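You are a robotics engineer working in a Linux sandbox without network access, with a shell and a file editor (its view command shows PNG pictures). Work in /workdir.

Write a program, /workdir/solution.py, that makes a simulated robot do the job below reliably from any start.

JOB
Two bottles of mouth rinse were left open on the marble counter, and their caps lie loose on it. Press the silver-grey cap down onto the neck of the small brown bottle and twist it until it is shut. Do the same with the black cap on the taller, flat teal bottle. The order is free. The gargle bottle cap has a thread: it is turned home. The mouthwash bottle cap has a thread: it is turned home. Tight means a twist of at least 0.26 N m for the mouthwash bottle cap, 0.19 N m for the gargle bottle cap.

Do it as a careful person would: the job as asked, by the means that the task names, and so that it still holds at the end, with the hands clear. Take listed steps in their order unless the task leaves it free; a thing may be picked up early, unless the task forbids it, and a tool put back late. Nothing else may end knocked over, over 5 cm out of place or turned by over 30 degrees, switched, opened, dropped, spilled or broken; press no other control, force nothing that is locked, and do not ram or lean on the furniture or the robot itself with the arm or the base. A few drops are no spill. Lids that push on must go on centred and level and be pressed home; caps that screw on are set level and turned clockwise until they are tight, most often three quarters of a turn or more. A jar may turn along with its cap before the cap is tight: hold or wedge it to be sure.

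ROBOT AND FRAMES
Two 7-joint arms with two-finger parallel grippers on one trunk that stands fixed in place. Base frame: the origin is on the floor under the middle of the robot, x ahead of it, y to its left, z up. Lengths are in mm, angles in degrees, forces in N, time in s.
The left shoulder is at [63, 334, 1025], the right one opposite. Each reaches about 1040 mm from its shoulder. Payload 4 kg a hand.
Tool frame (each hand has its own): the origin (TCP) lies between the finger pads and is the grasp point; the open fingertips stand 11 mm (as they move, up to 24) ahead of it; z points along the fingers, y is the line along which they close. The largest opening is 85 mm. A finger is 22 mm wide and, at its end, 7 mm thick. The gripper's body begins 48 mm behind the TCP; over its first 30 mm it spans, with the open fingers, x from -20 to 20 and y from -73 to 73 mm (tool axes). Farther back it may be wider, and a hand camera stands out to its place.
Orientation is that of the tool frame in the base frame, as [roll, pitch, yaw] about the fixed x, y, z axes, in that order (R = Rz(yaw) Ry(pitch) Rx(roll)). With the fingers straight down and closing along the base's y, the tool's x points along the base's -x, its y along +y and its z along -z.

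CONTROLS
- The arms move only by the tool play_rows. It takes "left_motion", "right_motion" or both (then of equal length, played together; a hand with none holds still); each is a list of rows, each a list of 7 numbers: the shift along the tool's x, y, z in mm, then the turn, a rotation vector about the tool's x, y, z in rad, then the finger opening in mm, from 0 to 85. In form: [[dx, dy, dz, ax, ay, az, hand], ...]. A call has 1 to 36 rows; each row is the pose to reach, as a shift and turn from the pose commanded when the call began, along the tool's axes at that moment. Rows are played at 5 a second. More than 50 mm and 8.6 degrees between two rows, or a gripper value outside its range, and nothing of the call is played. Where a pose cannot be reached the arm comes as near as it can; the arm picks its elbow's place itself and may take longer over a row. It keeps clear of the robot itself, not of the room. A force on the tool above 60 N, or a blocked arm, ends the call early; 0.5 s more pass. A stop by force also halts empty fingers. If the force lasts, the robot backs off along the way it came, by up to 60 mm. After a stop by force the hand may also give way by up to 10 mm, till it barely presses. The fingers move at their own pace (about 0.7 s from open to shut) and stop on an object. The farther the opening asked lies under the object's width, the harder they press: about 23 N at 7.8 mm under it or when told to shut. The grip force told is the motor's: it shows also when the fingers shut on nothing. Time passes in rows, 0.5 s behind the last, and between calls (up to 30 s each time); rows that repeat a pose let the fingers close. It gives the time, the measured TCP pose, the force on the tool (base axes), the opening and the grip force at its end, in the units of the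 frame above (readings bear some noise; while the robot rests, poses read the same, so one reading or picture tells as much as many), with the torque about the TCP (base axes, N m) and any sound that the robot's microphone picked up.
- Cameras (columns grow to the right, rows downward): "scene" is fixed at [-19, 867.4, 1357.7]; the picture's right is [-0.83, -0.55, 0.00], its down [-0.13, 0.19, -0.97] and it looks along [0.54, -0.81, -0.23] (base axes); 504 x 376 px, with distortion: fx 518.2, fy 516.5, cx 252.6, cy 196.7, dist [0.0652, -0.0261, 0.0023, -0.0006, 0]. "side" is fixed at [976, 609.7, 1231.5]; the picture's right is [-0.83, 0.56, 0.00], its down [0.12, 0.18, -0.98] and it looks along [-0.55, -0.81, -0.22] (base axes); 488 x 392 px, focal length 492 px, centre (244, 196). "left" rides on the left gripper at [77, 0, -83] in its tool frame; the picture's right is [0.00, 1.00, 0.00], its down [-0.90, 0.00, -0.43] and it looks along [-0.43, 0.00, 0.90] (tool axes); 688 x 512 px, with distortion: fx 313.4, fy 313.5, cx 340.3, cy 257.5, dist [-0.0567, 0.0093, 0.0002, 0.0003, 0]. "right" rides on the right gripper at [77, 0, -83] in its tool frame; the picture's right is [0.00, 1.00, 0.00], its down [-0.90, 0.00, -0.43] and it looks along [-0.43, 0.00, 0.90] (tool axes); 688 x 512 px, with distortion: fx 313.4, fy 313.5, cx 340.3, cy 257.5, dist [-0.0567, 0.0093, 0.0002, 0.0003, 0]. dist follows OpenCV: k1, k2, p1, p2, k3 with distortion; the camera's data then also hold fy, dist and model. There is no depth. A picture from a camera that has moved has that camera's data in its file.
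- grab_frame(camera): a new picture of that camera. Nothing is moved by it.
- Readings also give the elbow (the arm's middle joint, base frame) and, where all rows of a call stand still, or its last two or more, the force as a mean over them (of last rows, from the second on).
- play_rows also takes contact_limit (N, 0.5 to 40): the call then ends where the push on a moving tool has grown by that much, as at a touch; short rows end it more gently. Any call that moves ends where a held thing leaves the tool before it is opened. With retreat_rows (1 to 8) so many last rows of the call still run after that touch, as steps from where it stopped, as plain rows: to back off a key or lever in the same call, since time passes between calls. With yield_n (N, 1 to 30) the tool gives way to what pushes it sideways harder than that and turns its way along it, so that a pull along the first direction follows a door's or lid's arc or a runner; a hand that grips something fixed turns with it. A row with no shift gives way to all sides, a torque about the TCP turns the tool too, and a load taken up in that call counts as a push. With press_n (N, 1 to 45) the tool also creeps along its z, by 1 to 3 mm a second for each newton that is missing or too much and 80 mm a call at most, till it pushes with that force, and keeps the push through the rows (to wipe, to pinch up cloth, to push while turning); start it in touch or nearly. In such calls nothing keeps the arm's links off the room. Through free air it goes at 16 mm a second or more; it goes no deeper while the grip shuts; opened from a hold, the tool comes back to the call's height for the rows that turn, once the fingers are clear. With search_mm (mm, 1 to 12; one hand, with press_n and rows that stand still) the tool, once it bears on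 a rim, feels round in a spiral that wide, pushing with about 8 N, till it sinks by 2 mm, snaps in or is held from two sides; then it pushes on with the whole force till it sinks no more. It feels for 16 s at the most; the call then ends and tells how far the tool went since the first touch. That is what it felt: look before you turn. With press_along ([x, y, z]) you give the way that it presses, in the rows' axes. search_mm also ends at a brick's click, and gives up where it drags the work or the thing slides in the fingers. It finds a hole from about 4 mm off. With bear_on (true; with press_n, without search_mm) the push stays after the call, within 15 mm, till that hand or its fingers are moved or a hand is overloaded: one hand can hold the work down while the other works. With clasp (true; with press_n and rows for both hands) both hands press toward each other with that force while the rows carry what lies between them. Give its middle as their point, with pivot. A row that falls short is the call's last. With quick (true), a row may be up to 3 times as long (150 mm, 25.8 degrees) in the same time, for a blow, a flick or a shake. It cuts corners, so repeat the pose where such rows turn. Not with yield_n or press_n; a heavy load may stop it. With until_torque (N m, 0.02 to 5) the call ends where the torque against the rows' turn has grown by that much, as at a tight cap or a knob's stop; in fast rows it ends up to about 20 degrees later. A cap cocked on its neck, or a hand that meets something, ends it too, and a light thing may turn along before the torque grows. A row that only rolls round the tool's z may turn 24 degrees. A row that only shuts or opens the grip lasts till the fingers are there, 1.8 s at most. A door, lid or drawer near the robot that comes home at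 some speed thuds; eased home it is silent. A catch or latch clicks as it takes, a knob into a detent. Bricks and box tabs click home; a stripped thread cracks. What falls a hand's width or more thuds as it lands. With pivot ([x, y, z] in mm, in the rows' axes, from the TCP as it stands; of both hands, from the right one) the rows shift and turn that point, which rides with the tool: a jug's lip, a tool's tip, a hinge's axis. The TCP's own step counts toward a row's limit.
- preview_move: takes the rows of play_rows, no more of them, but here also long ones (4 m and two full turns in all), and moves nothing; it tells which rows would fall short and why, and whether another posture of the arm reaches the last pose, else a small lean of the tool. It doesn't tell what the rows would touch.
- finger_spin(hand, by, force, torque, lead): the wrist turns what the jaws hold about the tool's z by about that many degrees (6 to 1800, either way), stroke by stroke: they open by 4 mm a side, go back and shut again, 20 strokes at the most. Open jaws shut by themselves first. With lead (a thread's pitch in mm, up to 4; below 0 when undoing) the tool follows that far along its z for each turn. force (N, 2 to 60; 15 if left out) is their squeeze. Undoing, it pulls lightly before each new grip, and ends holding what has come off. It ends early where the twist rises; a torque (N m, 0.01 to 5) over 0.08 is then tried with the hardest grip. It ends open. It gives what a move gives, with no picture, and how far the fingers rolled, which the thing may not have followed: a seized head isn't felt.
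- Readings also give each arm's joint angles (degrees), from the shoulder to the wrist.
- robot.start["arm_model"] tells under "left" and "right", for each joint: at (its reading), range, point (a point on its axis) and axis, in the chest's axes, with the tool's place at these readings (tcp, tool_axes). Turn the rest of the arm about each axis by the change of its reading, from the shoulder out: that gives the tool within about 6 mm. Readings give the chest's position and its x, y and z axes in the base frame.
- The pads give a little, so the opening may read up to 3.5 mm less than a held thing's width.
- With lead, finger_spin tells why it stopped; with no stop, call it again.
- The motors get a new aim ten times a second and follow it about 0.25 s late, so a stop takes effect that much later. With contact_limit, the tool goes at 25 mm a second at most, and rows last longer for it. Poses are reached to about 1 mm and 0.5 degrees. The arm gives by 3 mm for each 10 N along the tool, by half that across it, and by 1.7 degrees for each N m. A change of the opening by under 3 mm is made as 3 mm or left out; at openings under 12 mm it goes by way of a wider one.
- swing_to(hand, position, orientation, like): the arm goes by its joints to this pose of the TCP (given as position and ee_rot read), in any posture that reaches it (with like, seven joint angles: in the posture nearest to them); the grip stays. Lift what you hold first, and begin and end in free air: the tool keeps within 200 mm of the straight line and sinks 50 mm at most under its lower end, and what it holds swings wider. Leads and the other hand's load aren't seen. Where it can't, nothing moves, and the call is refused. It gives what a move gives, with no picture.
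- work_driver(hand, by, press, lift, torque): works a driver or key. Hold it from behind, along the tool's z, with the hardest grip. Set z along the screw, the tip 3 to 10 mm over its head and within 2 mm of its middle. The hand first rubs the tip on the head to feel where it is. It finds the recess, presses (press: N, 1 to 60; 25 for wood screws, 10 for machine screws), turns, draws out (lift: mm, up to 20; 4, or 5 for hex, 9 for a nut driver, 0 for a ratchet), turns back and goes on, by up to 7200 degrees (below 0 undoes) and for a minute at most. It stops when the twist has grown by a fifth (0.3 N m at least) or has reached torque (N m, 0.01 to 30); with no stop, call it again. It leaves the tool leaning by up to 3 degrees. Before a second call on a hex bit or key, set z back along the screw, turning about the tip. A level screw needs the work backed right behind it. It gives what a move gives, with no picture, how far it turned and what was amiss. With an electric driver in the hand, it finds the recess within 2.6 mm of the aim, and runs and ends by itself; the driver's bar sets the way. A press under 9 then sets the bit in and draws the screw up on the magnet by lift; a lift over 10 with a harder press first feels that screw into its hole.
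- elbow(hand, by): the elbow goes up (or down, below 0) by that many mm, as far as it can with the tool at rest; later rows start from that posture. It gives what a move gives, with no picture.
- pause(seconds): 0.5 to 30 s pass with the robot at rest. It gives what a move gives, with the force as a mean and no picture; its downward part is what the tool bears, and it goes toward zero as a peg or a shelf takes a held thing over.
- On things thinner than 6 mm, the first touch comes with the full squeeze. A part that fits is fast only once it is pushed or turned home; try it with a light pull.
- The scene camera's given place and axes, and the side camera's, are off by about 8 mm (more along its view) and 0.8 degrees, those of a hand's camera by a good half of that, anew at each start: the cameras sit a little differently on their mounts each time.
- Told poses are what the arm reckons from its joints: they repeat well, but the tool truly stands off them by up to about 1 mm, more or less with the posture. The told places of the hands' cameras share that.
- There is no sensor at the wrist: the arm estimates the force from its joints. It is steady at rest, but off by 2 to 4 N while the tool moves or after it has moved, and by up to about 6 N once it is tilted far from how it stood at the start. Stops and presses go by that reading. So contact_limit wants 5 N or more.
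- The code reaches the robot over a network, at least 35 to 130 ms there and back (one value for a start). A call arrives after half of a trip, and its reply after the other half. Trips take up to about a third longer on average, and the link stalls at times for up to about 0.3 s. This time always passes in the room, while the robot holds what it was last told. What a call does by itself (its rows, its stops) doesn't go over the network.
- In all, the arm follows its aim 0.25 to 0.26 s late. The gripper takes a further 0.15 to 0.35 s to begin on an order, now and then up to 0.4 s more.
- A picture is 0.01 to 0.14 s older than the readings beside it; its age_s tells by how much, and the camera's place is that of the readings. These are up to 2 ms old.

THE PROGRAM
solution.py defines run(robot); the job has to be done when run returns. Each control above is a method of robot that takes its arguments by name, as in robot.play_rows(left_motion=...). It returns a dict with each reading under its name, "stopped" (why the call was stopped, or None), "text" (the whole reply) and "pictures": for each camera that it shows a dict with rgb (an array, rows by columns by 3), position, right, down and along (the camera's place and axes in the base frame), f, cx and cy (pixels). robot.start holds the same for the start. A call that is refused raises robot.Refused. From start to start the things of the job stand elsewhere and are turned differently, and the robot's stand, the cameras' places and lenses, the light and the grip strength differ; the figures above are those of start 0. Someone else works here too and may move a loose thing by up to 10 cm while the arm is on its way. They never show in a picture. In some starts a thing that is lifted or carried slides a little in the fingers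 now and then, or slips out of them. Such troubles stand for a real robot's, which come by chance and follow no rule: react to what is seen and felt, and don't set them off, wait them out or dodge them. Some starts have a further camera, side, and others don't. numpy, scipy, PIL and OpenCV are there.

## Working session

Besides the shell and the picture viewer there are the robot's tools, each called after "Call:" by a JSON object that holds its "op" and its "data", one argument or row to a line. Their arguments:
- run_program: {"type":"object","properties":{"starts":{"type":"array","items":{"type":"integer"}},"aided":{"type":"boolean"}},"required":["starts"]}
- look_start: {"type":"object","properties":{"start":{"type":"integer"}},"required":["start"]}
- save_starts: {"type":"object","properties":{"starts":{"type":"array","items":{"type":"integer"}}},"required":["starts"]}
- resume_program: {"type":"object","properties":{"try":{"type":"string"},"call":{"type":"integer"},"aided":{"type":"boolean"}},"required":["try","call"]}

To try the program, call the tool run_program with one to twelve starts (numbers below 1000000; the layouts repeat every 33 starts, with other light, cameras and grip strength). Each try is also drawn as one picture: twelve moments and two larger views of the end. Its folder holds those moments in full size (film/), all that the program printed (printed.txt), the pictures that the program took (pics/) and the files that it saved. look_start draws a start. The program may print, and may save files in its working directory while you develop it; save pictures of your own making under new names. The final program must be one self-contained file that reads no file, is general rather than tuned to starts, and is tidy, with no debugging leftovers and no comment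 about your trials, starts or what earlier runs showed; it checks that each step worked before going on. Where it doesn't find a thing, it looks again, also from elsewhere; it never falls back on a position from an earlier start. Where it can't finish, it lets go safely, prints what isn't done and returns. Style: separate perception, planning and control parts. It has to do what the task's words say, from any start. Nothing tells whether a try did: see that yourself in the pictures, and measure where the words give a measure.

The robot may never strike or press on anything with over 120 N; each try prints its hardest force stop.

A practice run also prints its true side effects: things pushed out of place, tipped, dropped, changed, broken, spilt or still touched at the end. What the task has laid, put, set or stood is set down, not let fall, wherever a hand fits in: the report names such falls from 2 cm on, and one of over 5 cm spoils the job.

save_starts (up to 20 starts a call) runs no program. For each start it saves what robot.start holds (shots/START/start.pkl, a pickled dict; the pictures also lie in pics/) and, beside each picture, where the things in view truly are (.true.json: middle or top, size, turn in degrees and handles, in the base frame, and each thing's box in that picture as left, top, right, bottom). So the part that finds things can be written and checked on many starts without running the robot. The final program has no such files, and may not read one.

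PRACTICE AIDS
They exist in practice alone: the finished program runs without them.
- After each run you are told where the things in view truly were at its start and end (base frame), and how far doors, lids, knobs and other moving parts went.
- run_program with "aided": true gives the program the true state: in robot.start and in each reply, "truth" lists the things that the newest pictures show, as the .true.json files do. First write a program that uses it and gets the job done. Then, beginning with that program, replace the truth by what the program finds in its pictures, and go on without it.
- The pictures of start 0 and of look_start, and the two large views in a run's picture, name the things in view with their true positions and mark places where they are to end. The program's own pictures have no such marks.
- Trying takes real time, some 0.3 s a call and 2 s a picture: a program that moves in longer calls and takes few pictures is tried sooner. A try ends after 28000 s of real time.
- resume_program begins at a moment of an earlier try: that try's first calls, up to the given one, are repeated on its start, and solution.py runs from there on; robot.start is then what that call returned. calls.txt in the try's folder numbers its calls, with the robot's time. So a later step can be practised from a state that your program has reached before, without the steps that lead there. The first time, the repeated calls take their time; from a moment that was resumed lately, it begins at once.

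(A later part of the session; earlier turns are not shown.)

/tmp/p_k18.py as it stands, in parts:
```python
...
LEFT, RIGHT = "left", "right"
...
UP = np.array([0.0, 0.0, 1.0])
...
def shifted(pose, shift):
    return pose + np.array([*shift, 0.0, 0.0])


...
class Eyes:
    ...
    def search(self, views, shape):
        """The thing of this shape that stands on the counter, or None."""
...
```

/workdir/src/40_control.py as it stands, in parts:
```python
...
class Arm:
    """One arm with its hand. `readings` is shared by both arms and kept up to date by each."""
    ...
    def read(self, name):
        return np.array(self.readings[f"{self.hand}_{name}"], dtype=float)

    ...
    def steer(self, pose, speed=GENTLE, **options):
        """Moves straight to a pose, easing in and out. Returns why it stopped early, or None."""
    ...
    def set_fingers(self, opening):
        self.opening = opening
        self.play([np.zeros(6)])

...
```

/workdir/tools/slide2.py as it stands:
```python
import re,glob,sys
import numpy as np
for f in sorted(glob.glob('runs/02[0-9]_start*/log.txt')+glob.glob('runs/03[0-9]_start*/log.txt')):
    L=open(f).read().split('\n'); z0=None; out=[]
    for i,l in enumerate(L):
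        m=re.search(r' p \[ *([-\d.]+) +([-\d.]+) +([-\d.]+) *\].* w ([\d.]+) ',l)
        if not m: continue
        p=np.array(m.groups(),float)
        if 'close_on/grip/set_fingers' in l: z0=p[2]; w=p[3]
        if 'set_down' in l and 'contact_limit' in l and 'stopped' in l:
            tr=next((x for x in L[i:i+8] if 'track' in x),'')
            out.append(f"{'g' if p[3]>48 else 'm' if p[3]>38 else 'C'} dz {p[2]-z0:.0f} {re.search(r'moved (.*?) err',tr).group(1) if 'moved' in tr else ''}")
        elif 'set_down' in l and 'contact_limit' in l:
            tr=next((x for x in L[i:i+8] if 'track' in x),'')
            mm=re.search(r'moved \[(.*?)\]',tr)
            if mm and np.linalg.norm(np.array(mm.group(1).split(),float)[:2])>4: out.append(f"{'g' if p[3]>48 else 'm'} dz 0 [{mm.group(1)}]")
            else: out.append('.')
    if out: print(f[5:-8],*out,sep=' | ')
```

```bash
cd /workdir; sed -n 300,600p src/20_perception.py; cat tools/dev.py; cat tools/sum.sh; cat tools/x.sh; ls runs tools
```

```text
    return body, tuple((neck[0][0] + height, *halves) for height, *halves in CAP_SIDE), *others


def solid(thing, sections):
    """Points round the sections of a part."""
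    heights, lengths, widths = np.transpose(sections)[..., None]
    power = np.where(lengths > widths, 2 / SQUARENESS, 1.0)
    turns = np.radians(np.arange(0.0, 360.0, 4.0))
    along, across = (np.sign(wave(turns)) * np.abs(wave(turns)) ** power for wave in (np.cos, np.sin))
    return (thing.foot + (lengths * along)[..., None] * level(thing.yaw) + heights[..., None] * UP
            + (widths * across)[..., None] * level(thing.yaw + 90.0)).reshape(-1, 3)


def contour(camera, points):
    """Evenly spaced points on a convex part's outline, and their outward normals in the picture."""
    flat = camera.flatten(points)
    hull = cv2.convexHull(flat.astype(np.float32), returnPoints=False)[:, 0]
    hull = np.append(hull, hull[0])
    run = np.append(0, np.cumsum(np.linalg.norm(np.diff(flat[hull], axis=0), axis=1)))
    count = int(np.clip(run[-1] * camera.focal[0] / 3, 40, 130))
    marks = np.linspace(0, run[-1], count, endpoint=False)
    here, ahead = (np.column_stack([np.interp(marks + lead, run, axis) for axis in points[hull].T])
                   for lead in (0.0, 1e-4))
    return here, unit(camera.project(ahead) - camera.project(here))[:, ::-1] * (1, -1)


def outline(view, thing, parts):
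    """The edges of a thing's parts that a view shows: points and normals."""
    camera, found = view.camera, []
    for part in parts:
        points, normals = contour(camera, solid(thing, part))
        shown = view.sees(points)
        for other in () if LOOKS[thing.shape].overlaid else set(parts) - {part}:
            hull = cv2.convexHull(camera.project(solid(thing, other)).astype(np.float32))
            shown &= [cv2.pointPolygonTest(hull, tuple(pixel), True) < 1 for pixel in camera.project(points)]
        found.append((points[shown], normals[shown]))
    return [np.vstack(column) for column in zip(*found)]


def edge_scores(view, thing, shifts, step):
    """How well a view bears the thing's outline out, with the thing moved by each shift.
    `step` is the spacing of the shifts: the wider, the more blur, and the more the colour counts."""
    pixels_per_mm = view.camera.focal[0] / np.linalg.norm(thing.foot + thing.top / 2 * UP - view.camera.position)
    sigma = 2.0 ** np.clip(np.round(np.log2(0.5 * step * pixels_per_mm)), 0, 3) * FINEST_BLUR
    points, normals = outline(view, thing, parts_of(thing))
    scores = view.sharpness(points + shifts[:, None], normals, thing.shape, sigma)
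    if step > 0.9:
        points, normals = outline(view, thing, [LOOKS[thing.shape].patch])
        fading = -view.steps(points + shifts[:, None], normals, thing.shape, sigma)[..., 3]
        scores += (step / 4) ** 2 * fading.sum(axis=1) / (len(points) + 20)
    return scores


def fit(views, thing, step, count, rise=0.0, turn=0.0):
    """Moves a thing to where its outline lies on the pictures' edges, from coarse to fine: by about
    `count` steps across the counter, `rise` up or down and `turn` in yaw. Also returns the score."""
    height = thing.foot[2]
    turns = np.arange(-turn, turn + 1, 10.0) if turn and thing.shape.is_flat else np.zeros(1)
    lifting = False
    while step > 0.15:
        ticks = np.arange(-count, count + 1) * step
        lifts = ticks[(np.abs(thing.foot[2] + ticks - height) <= rise) & lifting | (ticks == 0)]
        shifts = grid_of(ticks, ticks, lifts).reshape(-1, 3)
        tries = [replace(thing, yaw=thing.yaw + angle) for angle in turns]
        scores = np.array([sum(edge_scores(view, turned, shifts, step) for view in views) for turned in tries])
        best_try, best_shift = np.unravel_index(scores.argmax(), scores.shape)
        thing = replace(tries[best_try], foot=thing.foot + shifts[best_shift])
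        step, count, lifting = step / 2, 4 if rise else 3, True
        turns = np.linspace(-4, 4, 5) * step if len(turns) > 1 else turns
    return thing, scores.max() / len(views)


def colour_support(views, thing):
    """How much more of the thing's colour there is just inside its patch's outline than outside."""
    gains = []
    for view in views:
        points, normals = outline(view, thing, [LOOKS[thing.shape].patch])
        pixels = view.camera.project(points)
        gap = 4.0 * view.camera.focal[0] / np.linalg.norm(points - view.camera.position, axis=1, keepdims=True)
        inside, outside = (lookup(view.tint(thing.shape), pixels + side * gap * normals) for side in (-1, 1))
        gains.append(inside - outside)
    gains = np.concatenate(gains)
    return gains.sum() / (len(gains) + 10)


def colour_peaks(views, shape, top, edge):
    """The few places on the counter where the pictures agree best on a shape's colour."""
    feet = grid_of(edge + np.arange(0.0, 380.0, 5.0), np.arange(-420.0, 421.0, 5.0), [top])[:, :, 0]
    height = LOOKS[shape].patch[-1][0] - 4.0
    ring = level(np.arange(0.0, 360.0, 45.0))
    scores, counts = np.zeros((2, *feet.shape[:2]))
    for view in views:
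        core, around = (lookup(view.tint(shape), view.camera.project(
            feet[:, :, None] + height * UP + radius * ring)).mean(axis=-1) for radius in (8.0, shape.width))
        shown = view.sees(feet + height * UP)
        scores += shown * (core - 0.7 * around)
        counts += shown
    scores = blur(scores / (counts + 1.0), 1.0)
    peaks = np.argwhere((scores == ndimage.maximum_filter(scores, 9)) & (scores > 0.12))
    return [feet[tuple(peak)] for peak in sorted(peaks, key=lambda peak: -scores[tuple(peak)])[:3]]


# ---- a cap in the fingers ----

PAD_FACE = np.array([0.6, 5.55])      # its edges, outward from the gripping face


def find_fingers(view, other, shape):
    """Where a view shows the TCP of the other hand, which is shut on a cap: by the light, crisp
    side faces of its pads. This leaves the errors of both arms' told poses out."""
    facing = np.sign((view.camera.position - other.tool_position) @ other.tool_axes[:, 0])
    sides = (other.opening / 2 + PAD_FACE[:, None]) * (1, -1)
    lines = grid_of([11 * facing], sides.ravel(), np.arange(4.0, 19.0))[0].reshape(-1, 3)
    points = lines @ other.tool_axes.T + other.tool_position
    points = points[view.sees(points)]
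    normals = unit(view.camera.project(points + other.tool_axes[:, 2]) - view.camera.project(points))[:, ::-1] * (1, -1)
    shift = np.zeros(3)
    for span, sigma in ((3.5, 1.6), (0.7, 0.8)):
        ticks = np.linspace(-span, span, 25)
        shifts = shift + grid_of(ticks, ticks, [0.0]).reshape(-1, 3)
        shift = shifts[view.sharpness(points + shifts[:, None], normals, shape, sigma).argmax()]
    return other.tool_position + shift


def find_held_cap(views, tcps, shape, below):
    """From the TCP, which each view has at its own place, to the middle of a held cap's rim, and
    how well the cap shows. The jaws keep it midway; `below` is where it is expected."""
    x_axis, offset = views[-1].tool_axes[:, 0], -below * UP
    for span, sigma in ((10.0, 1.6), (1.2, 0.8)):
        ticks = np.linspace(-span, span, 31)
        shifts = grid_of(ticks, ticks).reshape(-1, 2) @ np.array([x_axis, UP])
        scores = 0.0
        for view, tcp in zip(views, tcps):
            points, normals = contour(view.camera, solid(Thing(shape, tcp + offset), CAP_SIDE))
            arcs = np.abs(normals[:, 1]) > 0.6
            arcs &= (normals[:, 1] > 0) | (view is views[-1])
            scores = scores + view.sharpness(points[arcs] + shifts[:, None], normals[arcs], shape, sigma)
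        offset = offset + shifts[scores.argmax()]
    return offset, scores.max() / len(views)


# ---- the clutter ----

MAP_STEP = 2.0
UNKNOWN_HEIGHT = 260.0
WORK_DEPTH, WORK_FLANK = 350.0, 180.0      # the work area: from the edge, and beside the things


def survey_plane(views, things, plane):
    """For each view: where it has the plane in sight, where the things of the job hide it, and
    where it shows the marble's colour."""
    masks = []
    for view in views:
        pixels, free = view.camera.project(plane), np.ones_like(view.open_sight)
        for thing in things:
            view.cover(free, thing.points(), 4)
        bright, red, blue, free = (lookup(image, pixels) for image in (view.bright, view.red, view.blue, free))
        shown, plain = view.sees(plane), (bright > 0.5) & (np.hypot(red, blue) < 0.08)
        masks.append((shown, shown & (free < 0.99), shown & (free >= 0.99) & plain))
    return np.swapaxes(masks, 0, 1)


def map_clutter(views, things, top, edge, flanks):
    """Where most views show another colour than the marble's, something stands, as high as the
    lowest point through which a camera sees the counter. White things don't show that way, so
    all that lies outside the work area counts as taken."""
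    plane = grid_of(edge + np.arange(1.0, 500.0, MAP_STEP), np.arange(-659.0, 660.0, MAP_STEP), [top])[:, :, 0]
    shown, hidden, plain = survey_plane(views, things, plane)
    coloured = (shown & ~hidden & ~plain).sum(axis=0) > 2.5 * plain.sum(axis=0) + 0.4 * hidden.sum(axis=0)
    coloured &= plane[..., 0] > edge + 12
    for thing in things:
        coloured &= thing.distance(plane) > 10.0
    coloured = ndimage.binary_dilation(ndimage.binary_erosion(coloured, iterations=4), iterations=5)
    spacing = int(Clutter.CELL / MAP_STEP)
    feet, taken = plane[1::spacing, 1::spacing], coloured[1::spacing, 1::spacing]
    heights = UNKNOWN_HEIGHT * taken
    for view, bare in zip(views, (plain & ~coloured).astype(np.float32)):
        eye = view.camera.position
        for height in np.arange(Clutter.CELL, min(UNKNOWN_HEIGHT, eye[2] - top - 40), Clutter.CELL):
            hits = eye + (feet + height * UP - eye) * (eye[2] - top) / (eye[2] - top - height)
            clear = lookup(bare, ((hits - plane[0, 0]) / MAP_STEP)[..., 1::-1]) > 0.99
            heights[clear] = np.minimum(heights[clear], height)
    heights = ndimage.maximum_filter(heights, 5) * taken
    outside = (feet[..., 0] > edge + WORK_DEPTH) | (feet[..., 1] < flanks[0]) | (feet[..., 1] > flanks[1])
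    heights[outside] = UNKNOWN_HEIGHT
    front = 25
    return Clutter(plane[0, 0] - (1 + front * Clutter.CELL, 1, 0), np.pad(heights, ((front, 0), (0, 0))))


# ---- all of it together ----

CLEAR_OUTLINE = 0.32       # the least edge score of a thing that is really there
TRACKING_REACH = 25.0


class Eyes:
    """Tells from the hands' pictures where things are. The first survey sets it up."""

    def __init__(self):
        self.mounts = self.whites = self.plane = self.edge = self.flanks = None

    def set_up(self, views):
        self.mounts, spots = calibrate(views)
        self.plane, self.edge = find_counter(views, spots)
        self.whites = {hand: counter_colour([view for view in views if view.hand == hand], self.plane, self.edge)
                       for hand in HANDS}

    def prepare(self, view):
        view.mount(*self.mounts[view.hand])
        view.balance(self.whites[view.hand])
        return view

    def search(self, views, shape):
        """The thing of this shape that stands on the counter, or None."""
        fits = [fit(views, Thing(shape, foot, capped=capped), 4.0, 3 if shape in CAPS else 7, turn=90.0)
                for foot in colour_peaks(views, shape, self.plane, self.edge) for capped in {False, shape not in CAPS}]
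        supports = [colour_support(views, thing) * (score > CLEAR_OUTLINE) for thing, score in fits]
        if supports and max(supports) > LOOKS[shape].telling:
            return fits[np.argmax(supports)][0]
        return None

    def survey(self, views, before):
        """The world as both hands' pictures show it. `before` is the last one, if there is one:
        it has the better measure of the counter's height, and the turns that don't show."""
        if self.whites is None:
            self.set_up(views)
        views, things = [self.prepare(view) for view in views], []
        for job in JOBS:
            bottle = self.search(views, job.bottle)
            if bottle:
                bottle, _ = fit(views, replace(bottle, capped=self.wears_cap(views, job, bottle)), 1.4, 3, turn=10.0)
            things += filter(None, (bottle, None if bottle and bottle.capped else self.search(views, job.cap)))
        if not things:
            raise Trouble("neither bottles nor caps show")
        sides = [thing.foot[1] for thing in things]
        flanks = self.flanks or (min(sides) - WORK_FLANK, max(sides) + WORK_FLANK)
        if len(things) == 2 * len(JOBS):
            self.flanks = flanks
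        world = World(self.plane, self.edge, map_clutter(views, things, self.plane, self.edge, flanks))
        for thing in things:
            known = before.things.get(thing.shape, thing) if before else thing
            world = world.with_thing(replace(thing, yaw=known.yaw + thing.shape.is_flat * wrap(thing.yaw - known.yaw, 180)))
        return replace(world.levelled(before.top), failed=before.failed) if before else world

    @staticmethod
    def wears_cap(views, job, bottle):
        return bool(colour_support(views, job.seated_cap(bottle)) > 0.3)

    @staticmethod
    def track(view, thing, close):
        """The thing near where it is expected, or None. From close by, a bottle's height shows, too.
        One picture tells little of the distance, so the expected place wins in case of doubt."""
        rise = 4.0 if close and thing.shape not in CAPS else 0.0
        found = []
        for step, count in ((4.0, 5), (1.6, 12), (1.3, 3)):
            seen, score = fit([view], thing, step, count, rise, turn=10.0)
            support, moved = colour_support([view], seen), np.linalg.norm(seen.foot - thing.foot)
            if score > CLEAR_OUTLINE and support > 0.1 and moved < TRACKING_REACH:
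                found.append((score + 0.1 * support - 0.004 * moved, seen))
        return max(found, key=lambda merit_and_thing: merit_and_thing[0])[1] if found else None

    def has_gone(self, view, thing):
        """Whether a view has a thing's place in sight, and doesn't show it there."""
        in_sight = view.sees(solid(thing, LOOKS[thing.shape].patch)).mean() > 0.8
        return in_sight and self.track(view, thing, close=False) is None

    @staticmethod
    def held_cap(holder_view, capper_view, shape, below):
        """The middle of a held cap's rim as the holder sees it, and the way to there from the TCP."""
        tcp = find_fingers(holder_view, capper_view, shape)
        offset, score = find_held_cap([holder_view, capper_view], [tcp, capper_view.tool_position], shape, below)
        if score < 0.25:
            raise Trouble(f"the {shape.name} doesn't show in the fingers")
        return tcp + offset, offset

# ---------------- development wrapper (never part of the final program) ----------------
import pickle, traceback
np.set_printoptions(precision=1, suppress=True, linewidth=200)
class _Spy:
    def __init__(s, robot):
        s._r = robot; s.start = robot.start; s.Refused = robot.Refused; s.truth = {}; s.n = 0; s.st = dict(robot.start)
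        s.log = open('log.txt', 'w'); s.shots = open('shots.pkls', 'wb'); s._note(robot.start)
    def _note(s, r):
        for t in r.get('truth') or []: s.truth[t['name']] = t
    def __getattr__(s, name):
        def f(**kw):
            import inspect
            s.n += 1
            where = '/'.join(fr.function for fr in inspect.stack(0)[1:12][::-1] if fr.function not in ('call', 'play', 'steer', 'work', 'run', 'step', 'picture', 'look', '<module>', 'move', 'f', 'advance', 'main', 'follow') and fr.function[0] != '_')
            try: r = getattr(s._r, name)(**kw)
            except Exception as e:
                print(s.n, where, name, 'EXC', e, file=s.log, flush=True); raise
            s._note(r); s.st.update(r)
            if name == 'grab_frame':
                h = kw['camera']; p = dict(r['pictures'][h]); p['png'] = cv2.imencode('.png', p.pop('rgb'))[1]
                pickle.dump(dict(n=s.n, cam=h, tag=where, pic=p, truth=r.get('truth'), state={k: v for k, v in s.st.items() if k not in ('pictures', 'truth', 'text', 'arm_model')}), s.shots); s.shots.flush()
                tt = [f"{t['name'][:1]}{'C' if 'cap' in t['name'] else ''}{t['centre']}y{t.get('yaw')}t{t.get('tilt')}".replace('.0', '').replace(' ', '') for t in r.get('truth') or [] if t['name'].startswith(('gargle b', 'mouthwash'))]
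                print(s.n, where, 'PIC', h, *tt, file=s.log, flush=True)
            elif name != 'pause':
                h = kw.get('hand') or ('left' if 'left_motion' in kw else 'right'); st = s.st
                ex = [l for l in r['text'].split('\n') if not l.startswith(('left_', 'right_', 'chest', 'time')) and 'joints allow' not in l]
                o = {k: v for k, v in kw.items() if k in ('press_n', 'contact_limit', 'until_torque')}
                print(s.n, f"{st['time']:.0f}s", where, h[0], o or '', 'p', np.array(st[h + '_position']), 'F', np.array(st[h + '_force']), 'Mz', st[h + '_moment'][2], st[OTHER[h] + '_moment'][2], 'oy', round(float(bearing(Rotation.from_euler('xyz', st[OTHER[h] + '_ee_rot'], degrees=True).as_matrix()[:, 1])), 1), 'w', st[h + '_gripper_width'], 'j', np.round(st[h + '_joint angles']).astype(int), ex or '', file=s.log, flush=True)
            return r
        return f
_run = run
def run(robot):
    global SPY
    SPY = _Spy(robot)
    import builtins
    _p = builtins.print
    def pr(*a, **k):
        _p(*a, **k)
        if 'file' not in k: _p('>>>', *a, file=SPY.log, flush=True)
    globals()['print'] = pr
    def wrapf(name):
        g = getattr(Eyes, name)
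        def w(*a, **k):
            r = g(*a, **k)
            if name == 'track':
                th = a[1]; t = SPY.truth.get(th.shape.name)
                d = lambda x: (x.foot - [*t['centre'][:2], t['foot_top_z'][0]]) if t else ''
                print('    track', th.shape.name, 'None' if r is None else f"moved {r.foot - th.foot} {r.yaw - th.yaw:.1f} err {d(r)} e {edge_scores(a[0], r, np.zeros((1, 3)), 0.2)[0]:.2f} c {colour_support([a[0]], r):.2f}", file=SPY.log)
            elif name == 'survey':
                print('    world', round(r.top, 1), r.edge, *[f"{t.shape.name[:1]}{'C' if t.shape in CAPS else '+' * bool(t.capped)}{t.foot[:2]}{t.yaw:.0f}" for t in r.things.values()], file=SPY.log)
            else: print('   ', name, r, file=SPY.log)
            return r
        setattr(Eyes, name, w if name == 'survey' else staticmethod(w))
    for n in ('track', 'held_cap', 'survey'): wrapf(n)
    _run(SPY)
#!/bin/bash
# short account of runs: sum.sh 020
cd /workdir
for d in runs/$1_start*; do echo "== $d $(tail -1 $d/calls.txt)"; grep -n '>>>' $d/log.txt | cut -c1-170; grep ' PIC ' $d/log.txt | head -6 | tr ' ' '\n' | grep -E '^(g|m)\[' | sort -u | head -2 | tr '\n' ' '; echo -n ' -> ';  grep ' PIC ' $d/log.txt | tail -6 | tr ' ' '\n' | grep -E '^(g|m)C?\[' | sort -u | tr '\n' ' '; echo; done
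#!/bin/bash
cd /workdir; cat src/*.py tools/$1.py > solution.py
runs:
002_start0
003_start0
004_start1
005_start1
006_start1
007_start1
008_start1
009_start1
010_start16
010_start18
010_start2
010_start5
011_start1
012_start0
012_start3
012_start4
012_start5
012_start6
012_start7
012_start8
012_start9
013_start0
013_start8
014_start0
015_start0
016_start0
017_start0
018_start0
019_start0
019_start13
019_start4
019_start8
020_start0
020_start4
020_start8
021_start13
021_start15
021_start17
021_start2
021_start6
022_start34
022_start36
022_start38
022_start40
022_start42
022_start43
022_start44
022_start45
022_start47
022_start49
022_start51
022_start52
023_start46
024_start34
024_start36
024_start38
024_start40
024_start42
024_start43
024_start44
024_start45
024_start47
024_start49
024_start51
024_start52
025_start33
025_start35
025_start36
025_start38
025_start40
025_start42
025_start44
025_start47
025_start51
025_start52

tools:
ba.py
ba2.py
ba3.py
c1.py
dev.py
e2.py
e3.py
e4.py
e5.py
f1.py
geo.py
h1.py
k1.py
k10.py
k11.py
k12.py
k13.py
k14.py
k15.py
k16.py
k17.py
k18.py
k19.py
k2.py
k20.py
k21.py
k22.py
k23.py
k3.py
k4.py
k5.py
k6.py
k7.py
k8.py
k9.py
layouts.json
lib.py
maps.pkl
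mk.sh
off.py
p.sh
sheet.py
slide.py
slide2.py
sum.sh
t.sh
t1.py
t2.py
truth_eyes.py
tw.py
v1.py
v2.py
v3.py
v4.py
x.sh
x1.py
x2.py
```

```bash
cd /workdir; sed -n '/^270 /,/^310 /p' runs/025_start36/log.txt | cut -c1-260; python3 tools/slide2.py | head -70
```

```text
020_start0 | . | . | . | . | . | . | . | . | . | . | . | .
020_start4 | . | . | m dz 15  | m dz 14 [-1.8  2.   0.2] -4.0 | . | .
020_start8 | . | . | . | . | . | .
021_start13 | . | . | . | . | . | . | .
021_start15 | . | g dz 46  | m dz 12 [16.6 -6.4  1.2] -0.4 | . | . | .
021_start17 | . | . | . | . | . | m dz 14 [ 5.8 -0.8  0.3] -3.9 | m dz 14 [-0.5  0.5  0. ] 1.3 | m dz 124 
021_start2 | . | . | . | .
021_start6 | . | . | . | . | . | .
023_start46 | . | . | . | . | . | .
024_start34 | . | . | . | . | . | .
024_start43 | . | . | . | .
024_start45 | . | . | . | .
024_start49 | . | . | . | . | . | . | . | . | .
025_start33 | . | . | . | . | . | . | . | .
025_start35 | . | . | . | .
025_start36 | g dz 16 [11.5  3.   0.5] 0.0 | . | g dz 47  | m dz 17  | m dz 20 [10.8  3.6  1.8] -8.8 | m dz 16 [-3.  -1.4  0. ] 0.0 | . | . | . | .
025_start38 | g dz 16 [ 6.   6.8 -0.2] 0.0 | . | . | . | . | . | . | m dz 19 [5.  0.2 0. ] -2.9 | . | .
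025_start40 | . | . | . | . | . | . | g dz 16 
025_start42 | . | . | . | .
025_start44 | . | . | . | .
025_start47 | . | g dz 47  | m dz 15  | . | m dz 17 [5.8 4.8 0.8] -0.8 | m dz 15 [-0.5  0.5 -0.3] 2.0 | m dz 124  | .
025_start51 | . | . | m dz 16  | . | . | .
025_start52 | . | . | . | . | .
```

```bash
cd /workdir; grep -n 'stroke/roll' runs/025_start51/log.txt | awk '{print $1,$2,$3}' | head -3; grep 'stroke' runs/025_start51/log.txt | sed -E 's/ j \[.*//; s/ p \[[^]]*\]//' | cut -c1-160 | sed -n 25,60p; grep -h 'borne' runs/02[0-5]*/log.txt | sed -E 's/.*the (gargle|mouthwash).* of ([0-9.]+).*/\1 \2/' | sort | tr '\n' ';'
```

```text
84:90 172s screw_home/stroke/roll
85:91 173s screw_home/stroke/roll
86:92 174s screw_home/stroke/roll
110 199s screw_home/stroke/roll l  F [-0.7 -0.1 -1.2] Mz 0.27 0.74 oy -80.1 w 34.0
111 199s screw_home/stroke/roll l  F [-1.7 -0.5 -0.6] Mz 0.39 0.72 oy -80.1 w 34.0
112 200s screw_home/stroke/roll l  F [-0.4 -1.3 -0.3] Mz 0.31 0.69 oy -80.1 w 34.0
113 201s screw_home/stroke/roll l  F [ 0.5 -0.9 -0.9] Mz 0.33 0.65 oy -80.1 w 34.0
114 202s screw_home/stroke/roll l  F [ 0.3 -0.1 -1.5] Mz 0.34 0.68 oy -80.1 w 34.0
115 203s screw_home/stroke/roll l  F [-0.6 -0.7 -2.4] Mz 0.33 0.66 oy -80.2 w 34.0
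116 204s screw_home/stroke/roll l  F [-0.3  0.  -3.1] Mz 0.41 0.61 oy -80.2 w 34.0
117 205s screw_home/stroke/roll l  F [-1.2 -1.1 -3. ] Mz 0.73 0.28 oy -81.1 w 34.0
273 499s screw_home/stroke/grip_anew/set_fingers r  F [-2.1 -1.3  1. ] Mz 0.36 -0.07 oy -108.9 w 62.4
274 504s screw_home/stroke/grip_anew r  F [-0.4 -2.4  0.2] Mz 0.24 -0.05 oy -109.0 w 62.4
275 505s screw_home/stroke/grip_anew r  F [-0.4 -1.2  0.4] Mz 0.22 -0.09 oy -108.9 w 62.4
276 507s screw_home/stroke/grip_anew/grip/set_fingers r  F [-0.1 -1.5  1. ] Mz 0.2 -0.13 oy -108.9 w 34.0
277 508s screw_home/stroke/roll r  F [ 0.  -0.1  1.1] Mz 0.24 -0.12 oy -108.9 w 34.0
278 509s screw_home/stroke/roll r  F [-1.4 -1.5  0.8] Mz 0.23 -0.05 oy -109.0 w 34.0
279 510s screw_home/stroke/roll r  F [-1.7 -0.4  1.3] Mz 0.26 -0.08 oy -109.0 w 34.0
280 511s screw_home/stroke/roll r  F [-0.8 -0.1  0.5] Mz 0.16 -0.12 oy -109.0 w 34.0
281 512s screw_home/stroke/roll r  F [ 0.8 -1.2  1.6] Mz 0.14 -0.12 oy -109.0 w 34.0
282 513s screw_home/stroke/roll r  F [ 1.1 -1.1  0.7] Mz 0.31 -0.14 oy -109.0 w 34.0
283 515s screw_home/stroke/roll r  F [-1.5  0.9 -0.7] Mz 0.21 0.0 oy -109.0 w 34.0
284 516s screw_home/stroke/roll r  F [-0.7 -0.3 -0.2] Mz 0.36 0.06 oy -109.0 w 34.0
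285 517s screw_home/stroke/roll r  F [-0.1  2.6 -4. ] Mz 0.4 0.09 oy -109.0 w 34.0
286 518s screw_home/stroke/roll r  F [-1.2  1.3 -3.3] Mz 0.26 0.23 oy -109.0 w 34.0
287 520s screw_home/stroke/grip_anew/set_fingers r  F [-2.1 -1.2  0.6] Mz 0.22 0.21 oy -108.9 w 62.4
288 525s screw_home/stroke/grip_anew r  F [-1.6 -1.3  1.2] Mz 0.19 0.17 oy -109.0 w 62.4
289 526s screw_home/stroke/grip_anew/grip/set_fingers r  F [-1.8 -0.6  1. ] Mz 0.23 0.13 oy -109.0 w 33.6
290 527s screw_home/stroke/roll r  F [ 0.8 -0.7  1.1] Mz 0.25 0.14 oy -108.9 w 33.6
291 528s screw_home/stroke/roll r  F [-2.6 -2.5  1.4] Mz 0.28 0.14 oy -109.0 w 33.6
292 529s screw_home/stroke/roll r  F [-1.3 -0.6 -1.3] Mz 0.29 0.02 oy -109.0 w 33.6
293 530s screw_home/stroke/roll r  F [-0.5 -0.6 -0.8] Mz 0.24 0.03 oy -109.0 w 33.6
294 531s screw_home/stroke/roll r  F [-1.  -1.5  0.3] Mz 0.44 -0.15 oy -109.2 w 33.6
295 532s screw_home/stroke/roll r  F [ 0.5 -3.  -0.2] Mz 0.51 -0.35 oy -109.6 w 33.6
296 533s screw_home/stroke/roll r  F [-1.3 -2.9 -0.5] Mz 0.56 -0.36 oy -109.6 w 33.6
297 534s screw_home/stroke/roll r  F [-1.6 -2.3  0.4] Mz 0.55 -0.41 oy -109.7 w 33.6
298 535s screw_home/stroke/roll r  F [-0.6 -2.1  0. ] Mz 0.61 -0.4 oy -109.7 w 33.2
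299 536s screw_home/stroke/roll r  F [-2.3 -1.   1.7] Mz 0.78 -0.31 oy -109.7 w 33.2
300 536s screw_home/stroke/roll r  F [-1.3 -1.   0.2] Mz 0.75 -0.38 oy -109.7 w 33.2
gargle 0.36;gargle 0.36;gargle 0.40;gargle 0.41;gargle 0.41;gargle 0.41;gargle 0.41;gargle 0.42;gargle 0.42;gargle 0.47;gargle 0.47;gargle 0.47;gargle 0.59;gargle 0.59;gargle 0.59;gargle 0.59;gargle 0.63;gargle 0.65;gargle 0.70;gargle 0.70;gargle 0.70;gargle 0.71;gargle 0.87;mouthwash 0.46;mouthwash 0.46;mouthwash 0.46;mouthwash 0.46;mouthwash 0.46;mouthwash 0.46;mouthwash 0.46;mouthwash 0.47;mouthwash 0.47;mouthwash 0.47;mouthwash 0.47;mouthwash 0.47;mouthwash 0.48;mouthwash 0.48;mouthwash 0.48;mouthwash 0.48;mouthwash 0.48;mouthwash 0.48;mouthwash 0.49;mouthwash 0.52;mouthwash 0.53;mouthwash 0.63;mouthwash 0.65;
```

```bash
cd /workdir; cat > tools/tw_series.py <<'E'
import sys,re,glob
for f in sorted(sum([glob.glob(f'/workdir/runs/{a}_start*/log.txt') for a in sys.argv[1:]],[])):
    ser=[];base=None;n=0
    for l in open(f):
        m=re.search(r"Mz (\S+) (\S+) oy (\S+) w (\S+)",l)
        if 'stroke/grip_anew/grip/set_fingers' in l and m: base=float(m[3]); ser.append('|')
        elif 'stroke/roll' in l and m: ser.append(f"{(base-float(m[3]))*10:.0f}")
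        elif 'borne' in l:
            print(f.split('/')[3], l.split()[2][:1], l.split()[-3], ' '.join(ser)); ser=[]
E
python3 tools/tw_series.py 021 023 024 025
```

```text
021_start13 g 0.47 | 1 1 1 1 1 1 1 1 1 2 | 0 0 1 0 2 5 5 5 8
021_start13 m 0.65 | 1 1 1 2 1 1 3 3 3 3 3 3 2 3 3 3 2 | 0 0 0 1 3 4 5 6 6 7 11
021_start15 g 0.63 | 1 0 1 1 1 0 0 1 1 0 | 1 1 0 0 3 4 4 4 5 5 6 11
021_start15 m 0.47 | 0 1 1 0 0 0 0 0 0 1 | 1 0 0 2 4 5 4 3 5 5 6 6 7 8
021_start17 g 0.59 | 0 0 0 0 0 0 1 1 1 0 | 0 1 0 0 3 4 4 5 5 6 6 10
021_start17 m 0.48 | 1 0 1 0 1 0 0 0 1 1 | 1 1 0 1 4 5 5 6 7 8
021_start2 g 0.47 | 1 1 1 1 1 1 1 0 1 1 | 0 0 0 0 3 3 3 4 5 5 6 8
021_start2 m 0.47 | 1 1 1 1 1 2 2 1 1 1 | 1 0 1 1 4 5 4 5 6 7 8
021_start6 g 0.59 | 0 1 0 1 1 1 0 0 0 0 | 0 1 0 1 3 4 5 5 6 6 6 10
021_start6 m 0.48 | 0 0 0 0 0 0 1 0 0 0 | 1 1 1 1 4 5 6 5 7 8
023_start46 g 0.59 | 1 1 0 0 1 1 1 0 0 1 | 0 0 1 1 3 3 4 5 5 5 6 6 6 6 10
023_start46 m 0.47 | 1 1 1 2 1 1 2 1 1 2 | 1 1 1 1 4 4 5 6 5 5 7 7 7 8
024_start34 g 0.59 | 1 1 1 1 1 1 1 0 1 1 | 1 2 2 2 2 1 2 1 2 1 | 1 1 1 3 3 3 4 4 5 5 6 5 6 6 10
024_start34 m 0.48 | 0 0 0 1 1 1 0 0 1 1 | 0 1 0 1 5 5 6 6 7 8
024_start43 g 0.36 | 1 1 1 2 2 1 2 2 2 2 | 1 1 1 1 4 4 4 5 5 6
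024_start43 m 0.48 | 0 0 -1 0 0 0 0 0 0 1 | 1 1 1 2 2 2 2 4 4 5 5 6 6 7 8
024_start45 g 0.71 | 1 1 1 1 1 1 1 2 1 1 | 1 1 1 1 4 2 3 3 3 4 5 5 5 5 12
024_start45 m 0.49 | 0 1 0 1 1 1 1 1 1 1 | 0 0 0 1 4 5 5 6 6 8
024_start49 m 0.48 | 0 0 1 1 0 0 1 1 1 1 | 0 -1 -1 -1 3 3 3 4 5 5 6 7 8
024_start49 g 0.65 | 1 1 0 1 1 0 0 1 0 0 | 1 1 0 1 3 4 3 4 5 5 5 6 5 5 11
025_start33 g 0.47 | 1 1 0 0 0 1 1 1 1 1 | 0 0 1 0 3 3 3 4 4 5 5 6 5 6 8
025_start33 m 0.46 | 0 1 1 1 1 1 0 0 1 0 | 1 0 1 0 3 4 4 5 5 5 7 7 7 8
025_start35 g 0.41 | 1 1 1 1 1 1 1 1 1 1 | 1 1 0 1 3 4 5 5 5 6 7
025_start35 m 0.46 | 1 1 1 1 1 1 1 1 1 1 | 1 1 0 0 4 4 4 4 5 6 7 6 7 8
025_start36 g 0.70 | 1 1 1 1 1 1 2 1 0 1 | 1 1 1 2 3 4 4 5 5 6 6 6 6 6 12
025_start36 m 0.46 | 1 1 2 2 2 2 2 1 2 1 2 1 2 3 | 1 1 1 1 5 6 6 6 7 8
025_start38 g 0.42 | 0 0 0 0 0 -1 1 0 0 0 | 1 1 1 2 3 4 5 5 6 6 6 7
025_start38 m 0.47 | 1 1 1 0 1 1 1 1 1 1 | 0 1 0 2 5 5 6 6 5 7 7 6 8
025_start40 m 0.46 | 0 -1 0 -1 -1 -1 0 0 0 -1 | 0 1 0 0 3 4 4 5 5 5 5 6 7 7 7 6 5 6 8
025_start40 g 0.70 | 1 1 1 1 2 1 1 1 1 1 | 1 1 1 1 4 4 5 5 6 5 5 6 6 6 12
025_start42 g 0.70 | 1 0 0 1 1 1 0 0 1 0 | 0 0 1 0 3 4 5 5 5 5 6 5 6 6 12
025_start42 m 0.52 | 1 1 1 1 1 1 0 1 1 1 | 1 1 1 1 4 5 5 6 7 6 7 6 6 7 7 9
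025_start44 g 0.41 | 1 2 0 0 1 1 1 2 1 1 | 1 0 1 1 4 4 4 4 5 6 7
025_start44 m 0.47 | 0 0 0 1 0 0 1 1 1 2 | 2 2 1 1 5 5 5 6 7 8
025_start47 g 0.41 | 0 0 0 0 0 0 0 -1 0 0 | 0 0 -1 1 3 3 3 4 5 4 4 5 5 5 6 5 6 5 4 4 6 7
025_start47 m 0.46 | 0 1 1 1 0 0 1 1 1 1 | 1 0 0 1 4 4 5 5 6 6 7 7 8
025_start51 g 0.87 | 0 1 1 0 0 1 0 1 1 1 | 1 0 1 0 4 4 4 5 5 5 5 5 6 6 15
025_start51 m 0.48 | 0 1 1 1 1 1 1 1 1 1 | -1 0 0 0 2 6 6 7 7 7 7 8
025_start52 g 0.42 | -1 -1 0 0 0 1 1 1 1 1 | 0 0 1 2 1 2 2 3 2 2 3 2 2 3 2 2 2 3 | 1 1 0 1 2 1 2 2 4 5 5 6 6 7
025_start52 m 0.46 | 0 0 0 1 1 1 0 1 1 1 | 0 0 1 1 4 3 5 4 5 6 6 7 8
```

```bash
cd /workdir; awk '$1>=268 && $1<=300' runs/025_start36/log.txt | sed -E 's/ j \[[^]]*\]//; s/Mz.* w / w /' | cut -c1-230; grep -A1 -E '^(27[0-9]|28[0-9]|29[0-9]) .*PIC' runs/025_start36/log.txt | grep track
```

```text
268 hold_at_station/take/approach PIC left g[779,104,904]y65t0 m[734,-59,945]y165t0 gC[779,104,968]y-75t0 mC[650,-170,860]y180t0
269 475s hold_at_station/take/approach l {'contact_limit': 14.0} p [ 645.2  -36.  1040.9] F [ 1.4  0.7 -2.7]  w 85.1 
271 hold_at_station/take/approach PIC left g[779,104,904]y65t0 m[734,-59,945]y165t0 gC[779,104,968]y-75t0 mC[650,-170,860]y180t0
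272 479s hold_at_station/take/approach l {'contact_limit': 14.0} p [ 644.8  -37.1 1008.5] F [ 2.1  0.7 -4.1]  w 85.1 
274 hold_at_station/take/aim PIC left g[779,104,904]y65t0 m[734,-59,945]y165t0 gC[779,104,968]y-75t0 mC[650,-170,860]y180t0
275 483s hold_at_station/take l {'contact_limit': 14.0} p [685.8 -46.7 995.7] F [ 0.1  1.  -2.4]  w 85.1 
277 hold_at_station/take/aim PIC left g[779,104,904]y65t0 m[734,-59,945]y165t0 gC[779,104,968]y-75t0 mC[650,-170,860]y180t0
278 488s hold_at_station/take l {'contact_limit': 14.0} p [725.4 -57.5 983.4] F [ 0.8  0.7 -2.7]  w 85.1 
280 hold_at_station/take/aim PIC left g[779,104,904]y65t0 m[734,-59,945]y165t0 gC[779,104,968]y-75t0 mC[650,-170,860]y180t0
281 493s hold_at_station/take/close_on l  p [726.  -57.2 983.6] F [ 1.1  0.5 -3.1]  w 85.1 
282 495s hold_at_station/take/close_on/grip/set_fingers l  p [725.9 -57.5 983.9] F [ 0.7  0.4 -3.1]  w 41.4 
283 496s hold_at_station/bring/carry l  p [725.6 -56.7 997.3] F [ 0.2  0.9 -9.3]  w 41.4 
284 499s hold_at_station/bring/carry l  p [ 609.7  -55.8 1004.4] F [ 4.   3.2 -1.4]  w 42.2 
285 500s hold_at_station/bring/carry l  p [ 608.7  -56.6 1004.4] F [3.8 5.2 6.3]  w 42.2 
286 501s hold_at_station/bring/set_down l {'contact_limit': 10.0} p [ 609.   -55.4 1004.4] F [ 0.6 -0.2 -5.7]  w 42.2 ["stopped in row 6 (left hand): the force on the tool changed by as much as was asked; the commanded pose now li
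287 502s hold_at_station/bring/set_down/set_fingers l  p [ 608.9  -55.4 1004.5] F [ 0.3  0.  -4.8]  w 51.4 
288 504s hold_at_station/bring/set_down l  p [608.8 -56.9 983.3] F [ 0.3 -0.8 -3.6]  w 51.4 
290 hold_at_station/aim PIC left g[779,104,904]y65t0 m[664,-62,945]y-180t0 mC[650,-170,860]y180t0 gC[779,104,968]y-75t0
291 509s hold_at_station/close_on l  p [619.6 -52.2 984.7] F [ 1.2  0.9 -4.7]  w 51.4 
292 511s hold_at_station/close_on/grip/set_fingers l  p [619.2 -52.5 985. ] F [ 0.9  0.7 -4.4]  w 36.3 
294 514s let_go/withdraw/set_fingers l  p [619.2 -52.3 985.1] F [ 0.5  1.2 -4.4]  w 84.7 
295 516s let_go/withdraw l  p [ 539.7  -25.9 1009. ] F [ 1.8  1.2 -4.2]  w 84.7 
296 518s let_go/withdraw l  p [ 539.9  -25.6 1141.3] F [ 0.7  0.9 -4.2]  w 84.7 
297 520s let_go/withdraw l  p [ 620.1  270.7 1168.7] F [ 1.2  0.7 -3.9]  w 84.7 
298 526s let_go/withdraw/swing l  p [ 439.6  470.3 1199.6] F [-0.9 -0.7 -2.5]  w 84.7 
299 526s let_go/withdraw/set_fingers l  p [ 439.8  470.3 1199.5] F [-0.9 -0.6 -2.5]  w 84.7 
300 527s let_go/withdraw/swing r  p [ 439.9 -469.8 1199.7] F [ 0.9  2.8 -1.3]  w 85.1 
    track mouthwash bottle moved [-0.2 -0.5  0. ] -0.3 err [ 0.6 -1.1 -0.7] e 0.61 c 0.74
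    track mouthwash bottle moved [-0.5  0.   0. ] 0.3 err [ 0.3 -0.6 -0.7] e 0.60 c 0.77
    track mouthwash bottle moved [-0.4  0.   0. ] -0.4 err [-0.1 -0.6 -0.7] e 0.60 c 0.77
    track mouthwash bottle moved [0.3 0.  0. ] -0.7 err [ 0.2 -0.6 -0.7] e 0.59 c 0.65
    track mouthwash bottle moved [10.8  3.6  1.8] -8.8 err [-35.8   7.6   1.1] e 0.39 c 0.17
```

```bash
cd /workdir; for d in runs/02[01345]_start*; do [ -f $d/log.txt ] && echo "$d $(grep held_cap $d/log.txt | sed -E 's/.*array\(\[([^]]*)\]\)\)$/[\1]/' | tr -s ' ' | tr '\n' ' ')"; done | grep '\[' | cut -c1-230; cat tools/slide2.py
```

```text
runs/020_start0 [ -0.2, -0. , -25.7] [ -0.3, -0. , -25.8] [ -0.4, -0. , -25.8] [ 0. , 0. , -25.7] 
runs/020_start4 [ 0.6, 0.3, -25.3] [ 0.7, -0. , -24.4] 
runs/020_start8 [ -0.1, -0. , -26. ] [ 0.3, -0.1, -25.3] 
runs/021_start13 [ 0.3, 0.3, -25.8] [ -0.1, -0. , -25.2] 
runs/021_start15 [ 0.8, 0.7, -25.2] [ 0.8, 0.6, -25.1] [ -0.1, 0. , -26.6] 
runs/021_start17 [ 0.8, 0.5, -24.8] [ 1.1, 0.6, -24.6] [ 1.1, -0.2, -28.7] [ 1.1, -0.2, -28.9] 
runs/021_start2 [ 0.3, 0.1, -25.7] [ -0.5, 0.4, -25.6] [ -0.6, 0.5, -25.5] 
runs/021_start6 [ -0.7, -0.1, -26.1] [ -0.6, -0.1, -25.8] [ 0.2, -0.1, -25. ] 
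runs/023_start46 [ -0.3, 0. , -25.6] [ -0.3, 0. , -25.2] 
runs/024_start34 [ 0.3, 0.1, -25.3] [ 0.7, -0.1, -25.4] 
runs/024_start43 [ -0.2, 0. , -26.3] [ 0.2, -0.4, -24.4] 
runs/024_start45 [ -0.2, -0.1, -25.7] [ -0.2, 0. , -25.1] 
runs/024_start49 [ 0.6, -0.4, -24.4] [ -0.1, -0.1, -26.5] 
runs/025_start33 [ -0.1, 0. , -25.8] [ 0.1, 0. , -24.9] 
runs/025_start35 [ 0.5, 0.1, -25.6] [ 0.4, -0.4, -25.1] [ 0.6, -0.5, -24.9] 
runs/025_start36 [ 0.7, 0.1, -24.9] [ -0.7, 0. , -26.7] 
runs/025_start38 [ 0.1, 0. , -25.8] [ 0.2, -0. , -28.9] [ 0. , 0. , -29.3] 
runs/025_start40 [ 0.5, -0.1, -25.2] [ 0.9, 0.6, -25.3] [ 0.8, 0.5, -25.3] 
runs/025_start42 [ 0.6, 0.2, -25.3] [ -0.2, 0.3, -25.9] 
runs/025_start44 [ 0.4, 0.1, -25.5] [ 0.4, -0.1, -25.3] [ 0.6, -0.2, -25.1] 
runs/025_start47 [ 0.5, 0.3, -24.8] [ 0.7, 0.4, -24.5] [ 0.3, 0. , -25. ] [ 0.3, 0. , -25. ] 
runs/025_start51 [ 0.6, 0.1, -25.5] [ -0.2, 0.1, -25.2] [ -0.2, 0.1, -25.2] 
runs/025_start52 [ -1.3, -0.8, -26.2] [ 0.2, -0. , -24.7] 
import re,glob,sys
import numpy as np
for f in sorted(glob.glob('runs/02[0-9]_start*/log.txt')+glob.glob('runs/03[0-9]_start*/log.txt')):
    L=open(f).read().split('\n'); z0=None; out=[]
    for i,l in enumerate(L):
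        m=re.search(r' p \[ *([-\d.]+) +([-\d.]+) +([-\d.]+) *\].* w ([\d.]+) ',l)
        if not m: continue
        p=np.array(m.groups(),float)
        if 'close_on/grip/set_fingers' in l: z0=p[2]; w=p[3]
        if 'set_down' in l and 'contact_limit' in l and 'stopped' in l:
            tr=next((x for x in L[i:i+8] if 'track' in x),'')
            out.append(f"{'g' if p[3]>48 else 'm' if p[3]>38 else 'C'} dz {p[2]-z0:.0f} {re.search(r'moved (.*?) err',tr).group(1) if 'moved' in tr else ''}")
        elif 'set_down' in l and 'contact_limit' in l:
            tr=next((x for x in L[i:i+8] if 'track' in x),'')
            mm=re.search(r'moved \[(.*?)\]',tr)
            if mm and np.linalg.norm(np.array(mm.group(1).split(),float)[:2])>4: out.append(f"{'g' if p[3]>48 else 'm'} dz 0 [{mm.group(1)}]")
            else: out.append('.')
    if out: print(f[5:-8],*out,sep=' | ')
```

```bash
cd /workdir; cat tools/x2.py | head -40; cat > tools/x3.py <<'E'

def run(robot):
    readings = dict(robot.start)
    arm = Arm(robot, LEFT, readings); arm.opening = 0.0; arm.heading = -15.0
    p0 = arm.pose
    def show(tag, aim):
        r = robot.grab_frame(camera=LEFT)
        t = [x for x in r.get('truth') or [] if x['name'] == 'mouthwash bottle']
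        print(tag, 'dev', np.round(arm.position - aim[:3], 1), 'F', arm.read('force'), 'w', arm.width, t and (t[0]['centre'], t[0].get('tilt')))
    up = shifted(p0, 0.5 * UP)
    for i in range(1, 9):
        aim = shifted(up, (-10.0 * i, 0, 0))
        arm.steer(aim); show(i, aim)
    for i in range(7, 3, -1):
        aim = shifted(up, (-10.0 * i, 0, 0))
        arm.steer(aim); show(i, aim)
    arm.set_fingers(52.0); show('open', aim)
E
tools/x.sh x3
```

```text
TILT, ASIDE = 4.5, 0.0
def run(robot):
    rd = dict(robot.start)
    c, h = Arm(robot, LEFT, rd), Arm(robot, RIGHT, rd)
    c.opening = 0.0
    name = 'gargle bottle'
    f = open('x.txt', 'w')
    def show(tag, pic=False):
        t = ''
        if pic:
            T = {t['name']: t for t in robot.grab_frame(camera=h.hand)['truth']}
            t = f"cap {T[name + ' cap']['yaw']} {T[name + ' cap']['centre']} tilt {T[name + ' cap'].get('tilt')} bottle {T[name]['yaw']} {T[name]['centre']} {T[name].get('tilt')}"
        print(tag, f"z {c.position[2]} F {c.read('force')} Mz c {c.twist:.2f} h {h.twist:.2f} yaw c {c.pose[3]:.2f} h {h.pose[3]:.2f} w {c.width}", t, file=f, flush=True)
    show('start', True)
    rim = np.array([0, 0, 25.0]); home = c.pose
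    c.roll(-52, 8.0, rim)
    turn = Rotation.from_euler('y', TILT, degrees=True)
    for k in (1, 2):
        half = Rotation.from_euler('y', TILT / 2, degrees=True)
        c.play([np.hstack([rim - half.apply(rim) + (ASIDE / 2, 0, 0), half.as_rotvec()])] * 2)
    show('tilted', True)
    c.play([np.zeros(6)] * 14, press_n=8.0, press_along=[float(v) for v in -c.axes[2]])
    show('pressed', True)
    up = -c.axes[2]
    turns = Rotation.from_rotvec(np.radians(np.linspace(0, 104, 14)[1:, None]) * up)
    c.play(np.hstack([rim - turns.apply(rim), turns.as_rotvec()]), press_n=8.0, press_along=[float(v) for v in up])
    show('turned', True)
    z = c.position[2]
    c.set_fingers(62.0)
    show('open', True)
    c.heading = home[3]
    for _ in range(3): c.steer(make_pose((*home[:2], z), home[3], 90.0))
    show('centred', True)
    r = c.call('finger_spin', hand=LEFT, by=360, force=20, torque=0.05, lead=3)
    print(r['text'][-120:], [k for k in r if not k.startswith(('left', 'right'))], file=f)
    show('spun', True)
    c.grip(GREY_CAP)
    for i in range(12):
        c.roll(3, 1.5)
```

Call:
{"op": "resume_program", "data": {
  "try": "025_start36",
  "call": 282,
  "aided": true
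}}

```text
start 36: the program ran to its end; ended at 514 s after 26 calls; force stops 0; side effects: none; picture: runs/026_start36/film.png
truly, at the start (base frame, mm): gargle bottle middle [787.0, 106.0, 904.0], turned 69.0 degrees; mouthwash bottle middle [773.0, -53.0, 945.0], turned 105.0 degrees; mouthwash bottle cap middle [650.0, -170.0, 860.0], turned 180.0 degrees
truly, at the end (base frame, mm): gargle bottle middle [779.0, 104.0, 904.0], turned 65.0 degrees; mouthwash bottle middle [691.0, -59.0, 945.0], turned 163.0 degrees; mouthwash bottle cap middle [650.0, -170.0, 860.0], turned 180.0 degrees; gargle bottle cap middle [779.0, 104.0, 968.0], turned -75.0 degrees; straightener arm middle [816.0, -265.0, 897.0], turned to 9.0 degrees (shut 0.0, open 9.0); facial steamer switch middle [929.0, -85.0, 875.0], turned to -7.0 degrees (shut -7.0, open 7.0); hair straightener middle [823.0, -265.0, 861.0], turned -90.0 degrees; roller case button middle [892.0, 115.0, 892.0], slid to -0.0 (shut 0.0, open 2.0); developer bottle pump middle [695.0, -415.0, 1044.0], slid to -0.0 (shut 0.0, open 12.0); heated roller middle [750.0, 225.0, 881.0], turned 180.0 degrees; nail care drawer middle [748.0, -10.0, 698.0], slid to 0.0 (shut 0.0, open 320.0); facial steamer middle [986.0, -55.0, 965.0], turned -90.0 degrees; straightener heat switch middle [859.0, -284.0, 859.0], slid to 0.0 (shut 0.0, open 20.0); developer bottle middle [700.0, -415.0, 934.0], turned -90.0 degrees; roller case lid middle [968.0, 185.0, 960.0], turned to -0.0 degrees (shut 0.0, open 100.0); heated roller case middle [955.0, 185.0, 894.0], turned -90.0 degrees
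truly, parts that move: developer bottle pump slides from 0 (shut) to 12 (open) mm: -0 at the start, -0 to -0 on the way, -0 at the end; roller case button slides from 0 (shut) to 2 (open) mm: -0 at the start, -0 to -0 on the way, -0 at the end; roller case lid turns from 0 (shut) to 100 (open) degrees: -0 at the start, -0 to -0 on the way, -0 at the end; facial steamer switch turns from -7 (shut) to 7 (open) degrees: -7 at the start, -7 to -7 on the way, -7 at the end; wax warmer dial turns from 0 (shut) to 180 (open) degrees: 0 at the start, 0 to 0 on the way, 0 at the end; towel warmer button slides from 0 (shut) to 2 (open) mm: -0 at the start, -0 to -0 on the way, -0 at the end; straightener arm turns from 0 (shut) to 9 (open) degrees: 9 at the start, 9 to 9 on the way, 9 at the end; kettle lid turns from 0 (shut) to 82 (open) degrees: -0 at the start, -0 to -0 on the way, -0 at the end
1 dev [ 0.1  0.  -0.7] F [ 2.1  0.4 -8.7] w 41.4 ([723.0, -59.0, 959.0], 0)
2 dev [-0.1 -0.8  4.1] F [ 1.4 -0.2 -1.2] w 41.4 ([713.0, -59.0, 945.0], 0)
3 dev [2.3 1.2 4. ] F [4.3 0.1 1.2] w 41.4 ([705.0, -57.0, 945.0], 0)
4 dev [2.2 1.5 4. ] F [7.2 1.4 5.8] w 41.4 ([695.0, -57.0, 945.0], 0)
5 dev [ 1.1 -0.3  3.9] F [5.3 0.6 8.7] w 41.4 ([684.0, -59.0, 945.0], 0)
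6 dev [2.  0.3 4.4] F [ 8.3  1.  12. ] w 41.4 ([676.0, -58.0, 946.0], 1)
7 dev [0.7 0.7 5.9] F [ 9.1  2.2 18.2] w 42.2 ([668.0, -58.0, 948.0], 5)
8 dev [-0.2  1.9  6.5] F [ 8.   4.3 26.4] w 42.5 ([661.0, -57.0, 949.0], 9)
7 dev [ 1.5 -0.3  4.9] F [ 1.7  1.2 -4.1] w 42.5 ([669.0, -59.0, 947.0], 4)
6 dev [ 0.4 -1.6  3.1] F [1.2 0.1 1.2] w 42.2 ([674.0, -60.0, 946.0], 1)
5 dev [-1.7 -0.5  2.5] F [-3.2  0.5  2.3] w 41.4 ([681.0, -59.0, 945.0], 0)
4 dev [-0.8 -0.4  2.4] F [-5.4  1.5  4.9] w 41.4 ([692.0, -59.0, 945.0], 0)
open dev [-1.  -0.4  2.7] F [ 0.7  1.6 -4.7] w 52.2 ([691.0, -59.0, 945.0], 0)
```

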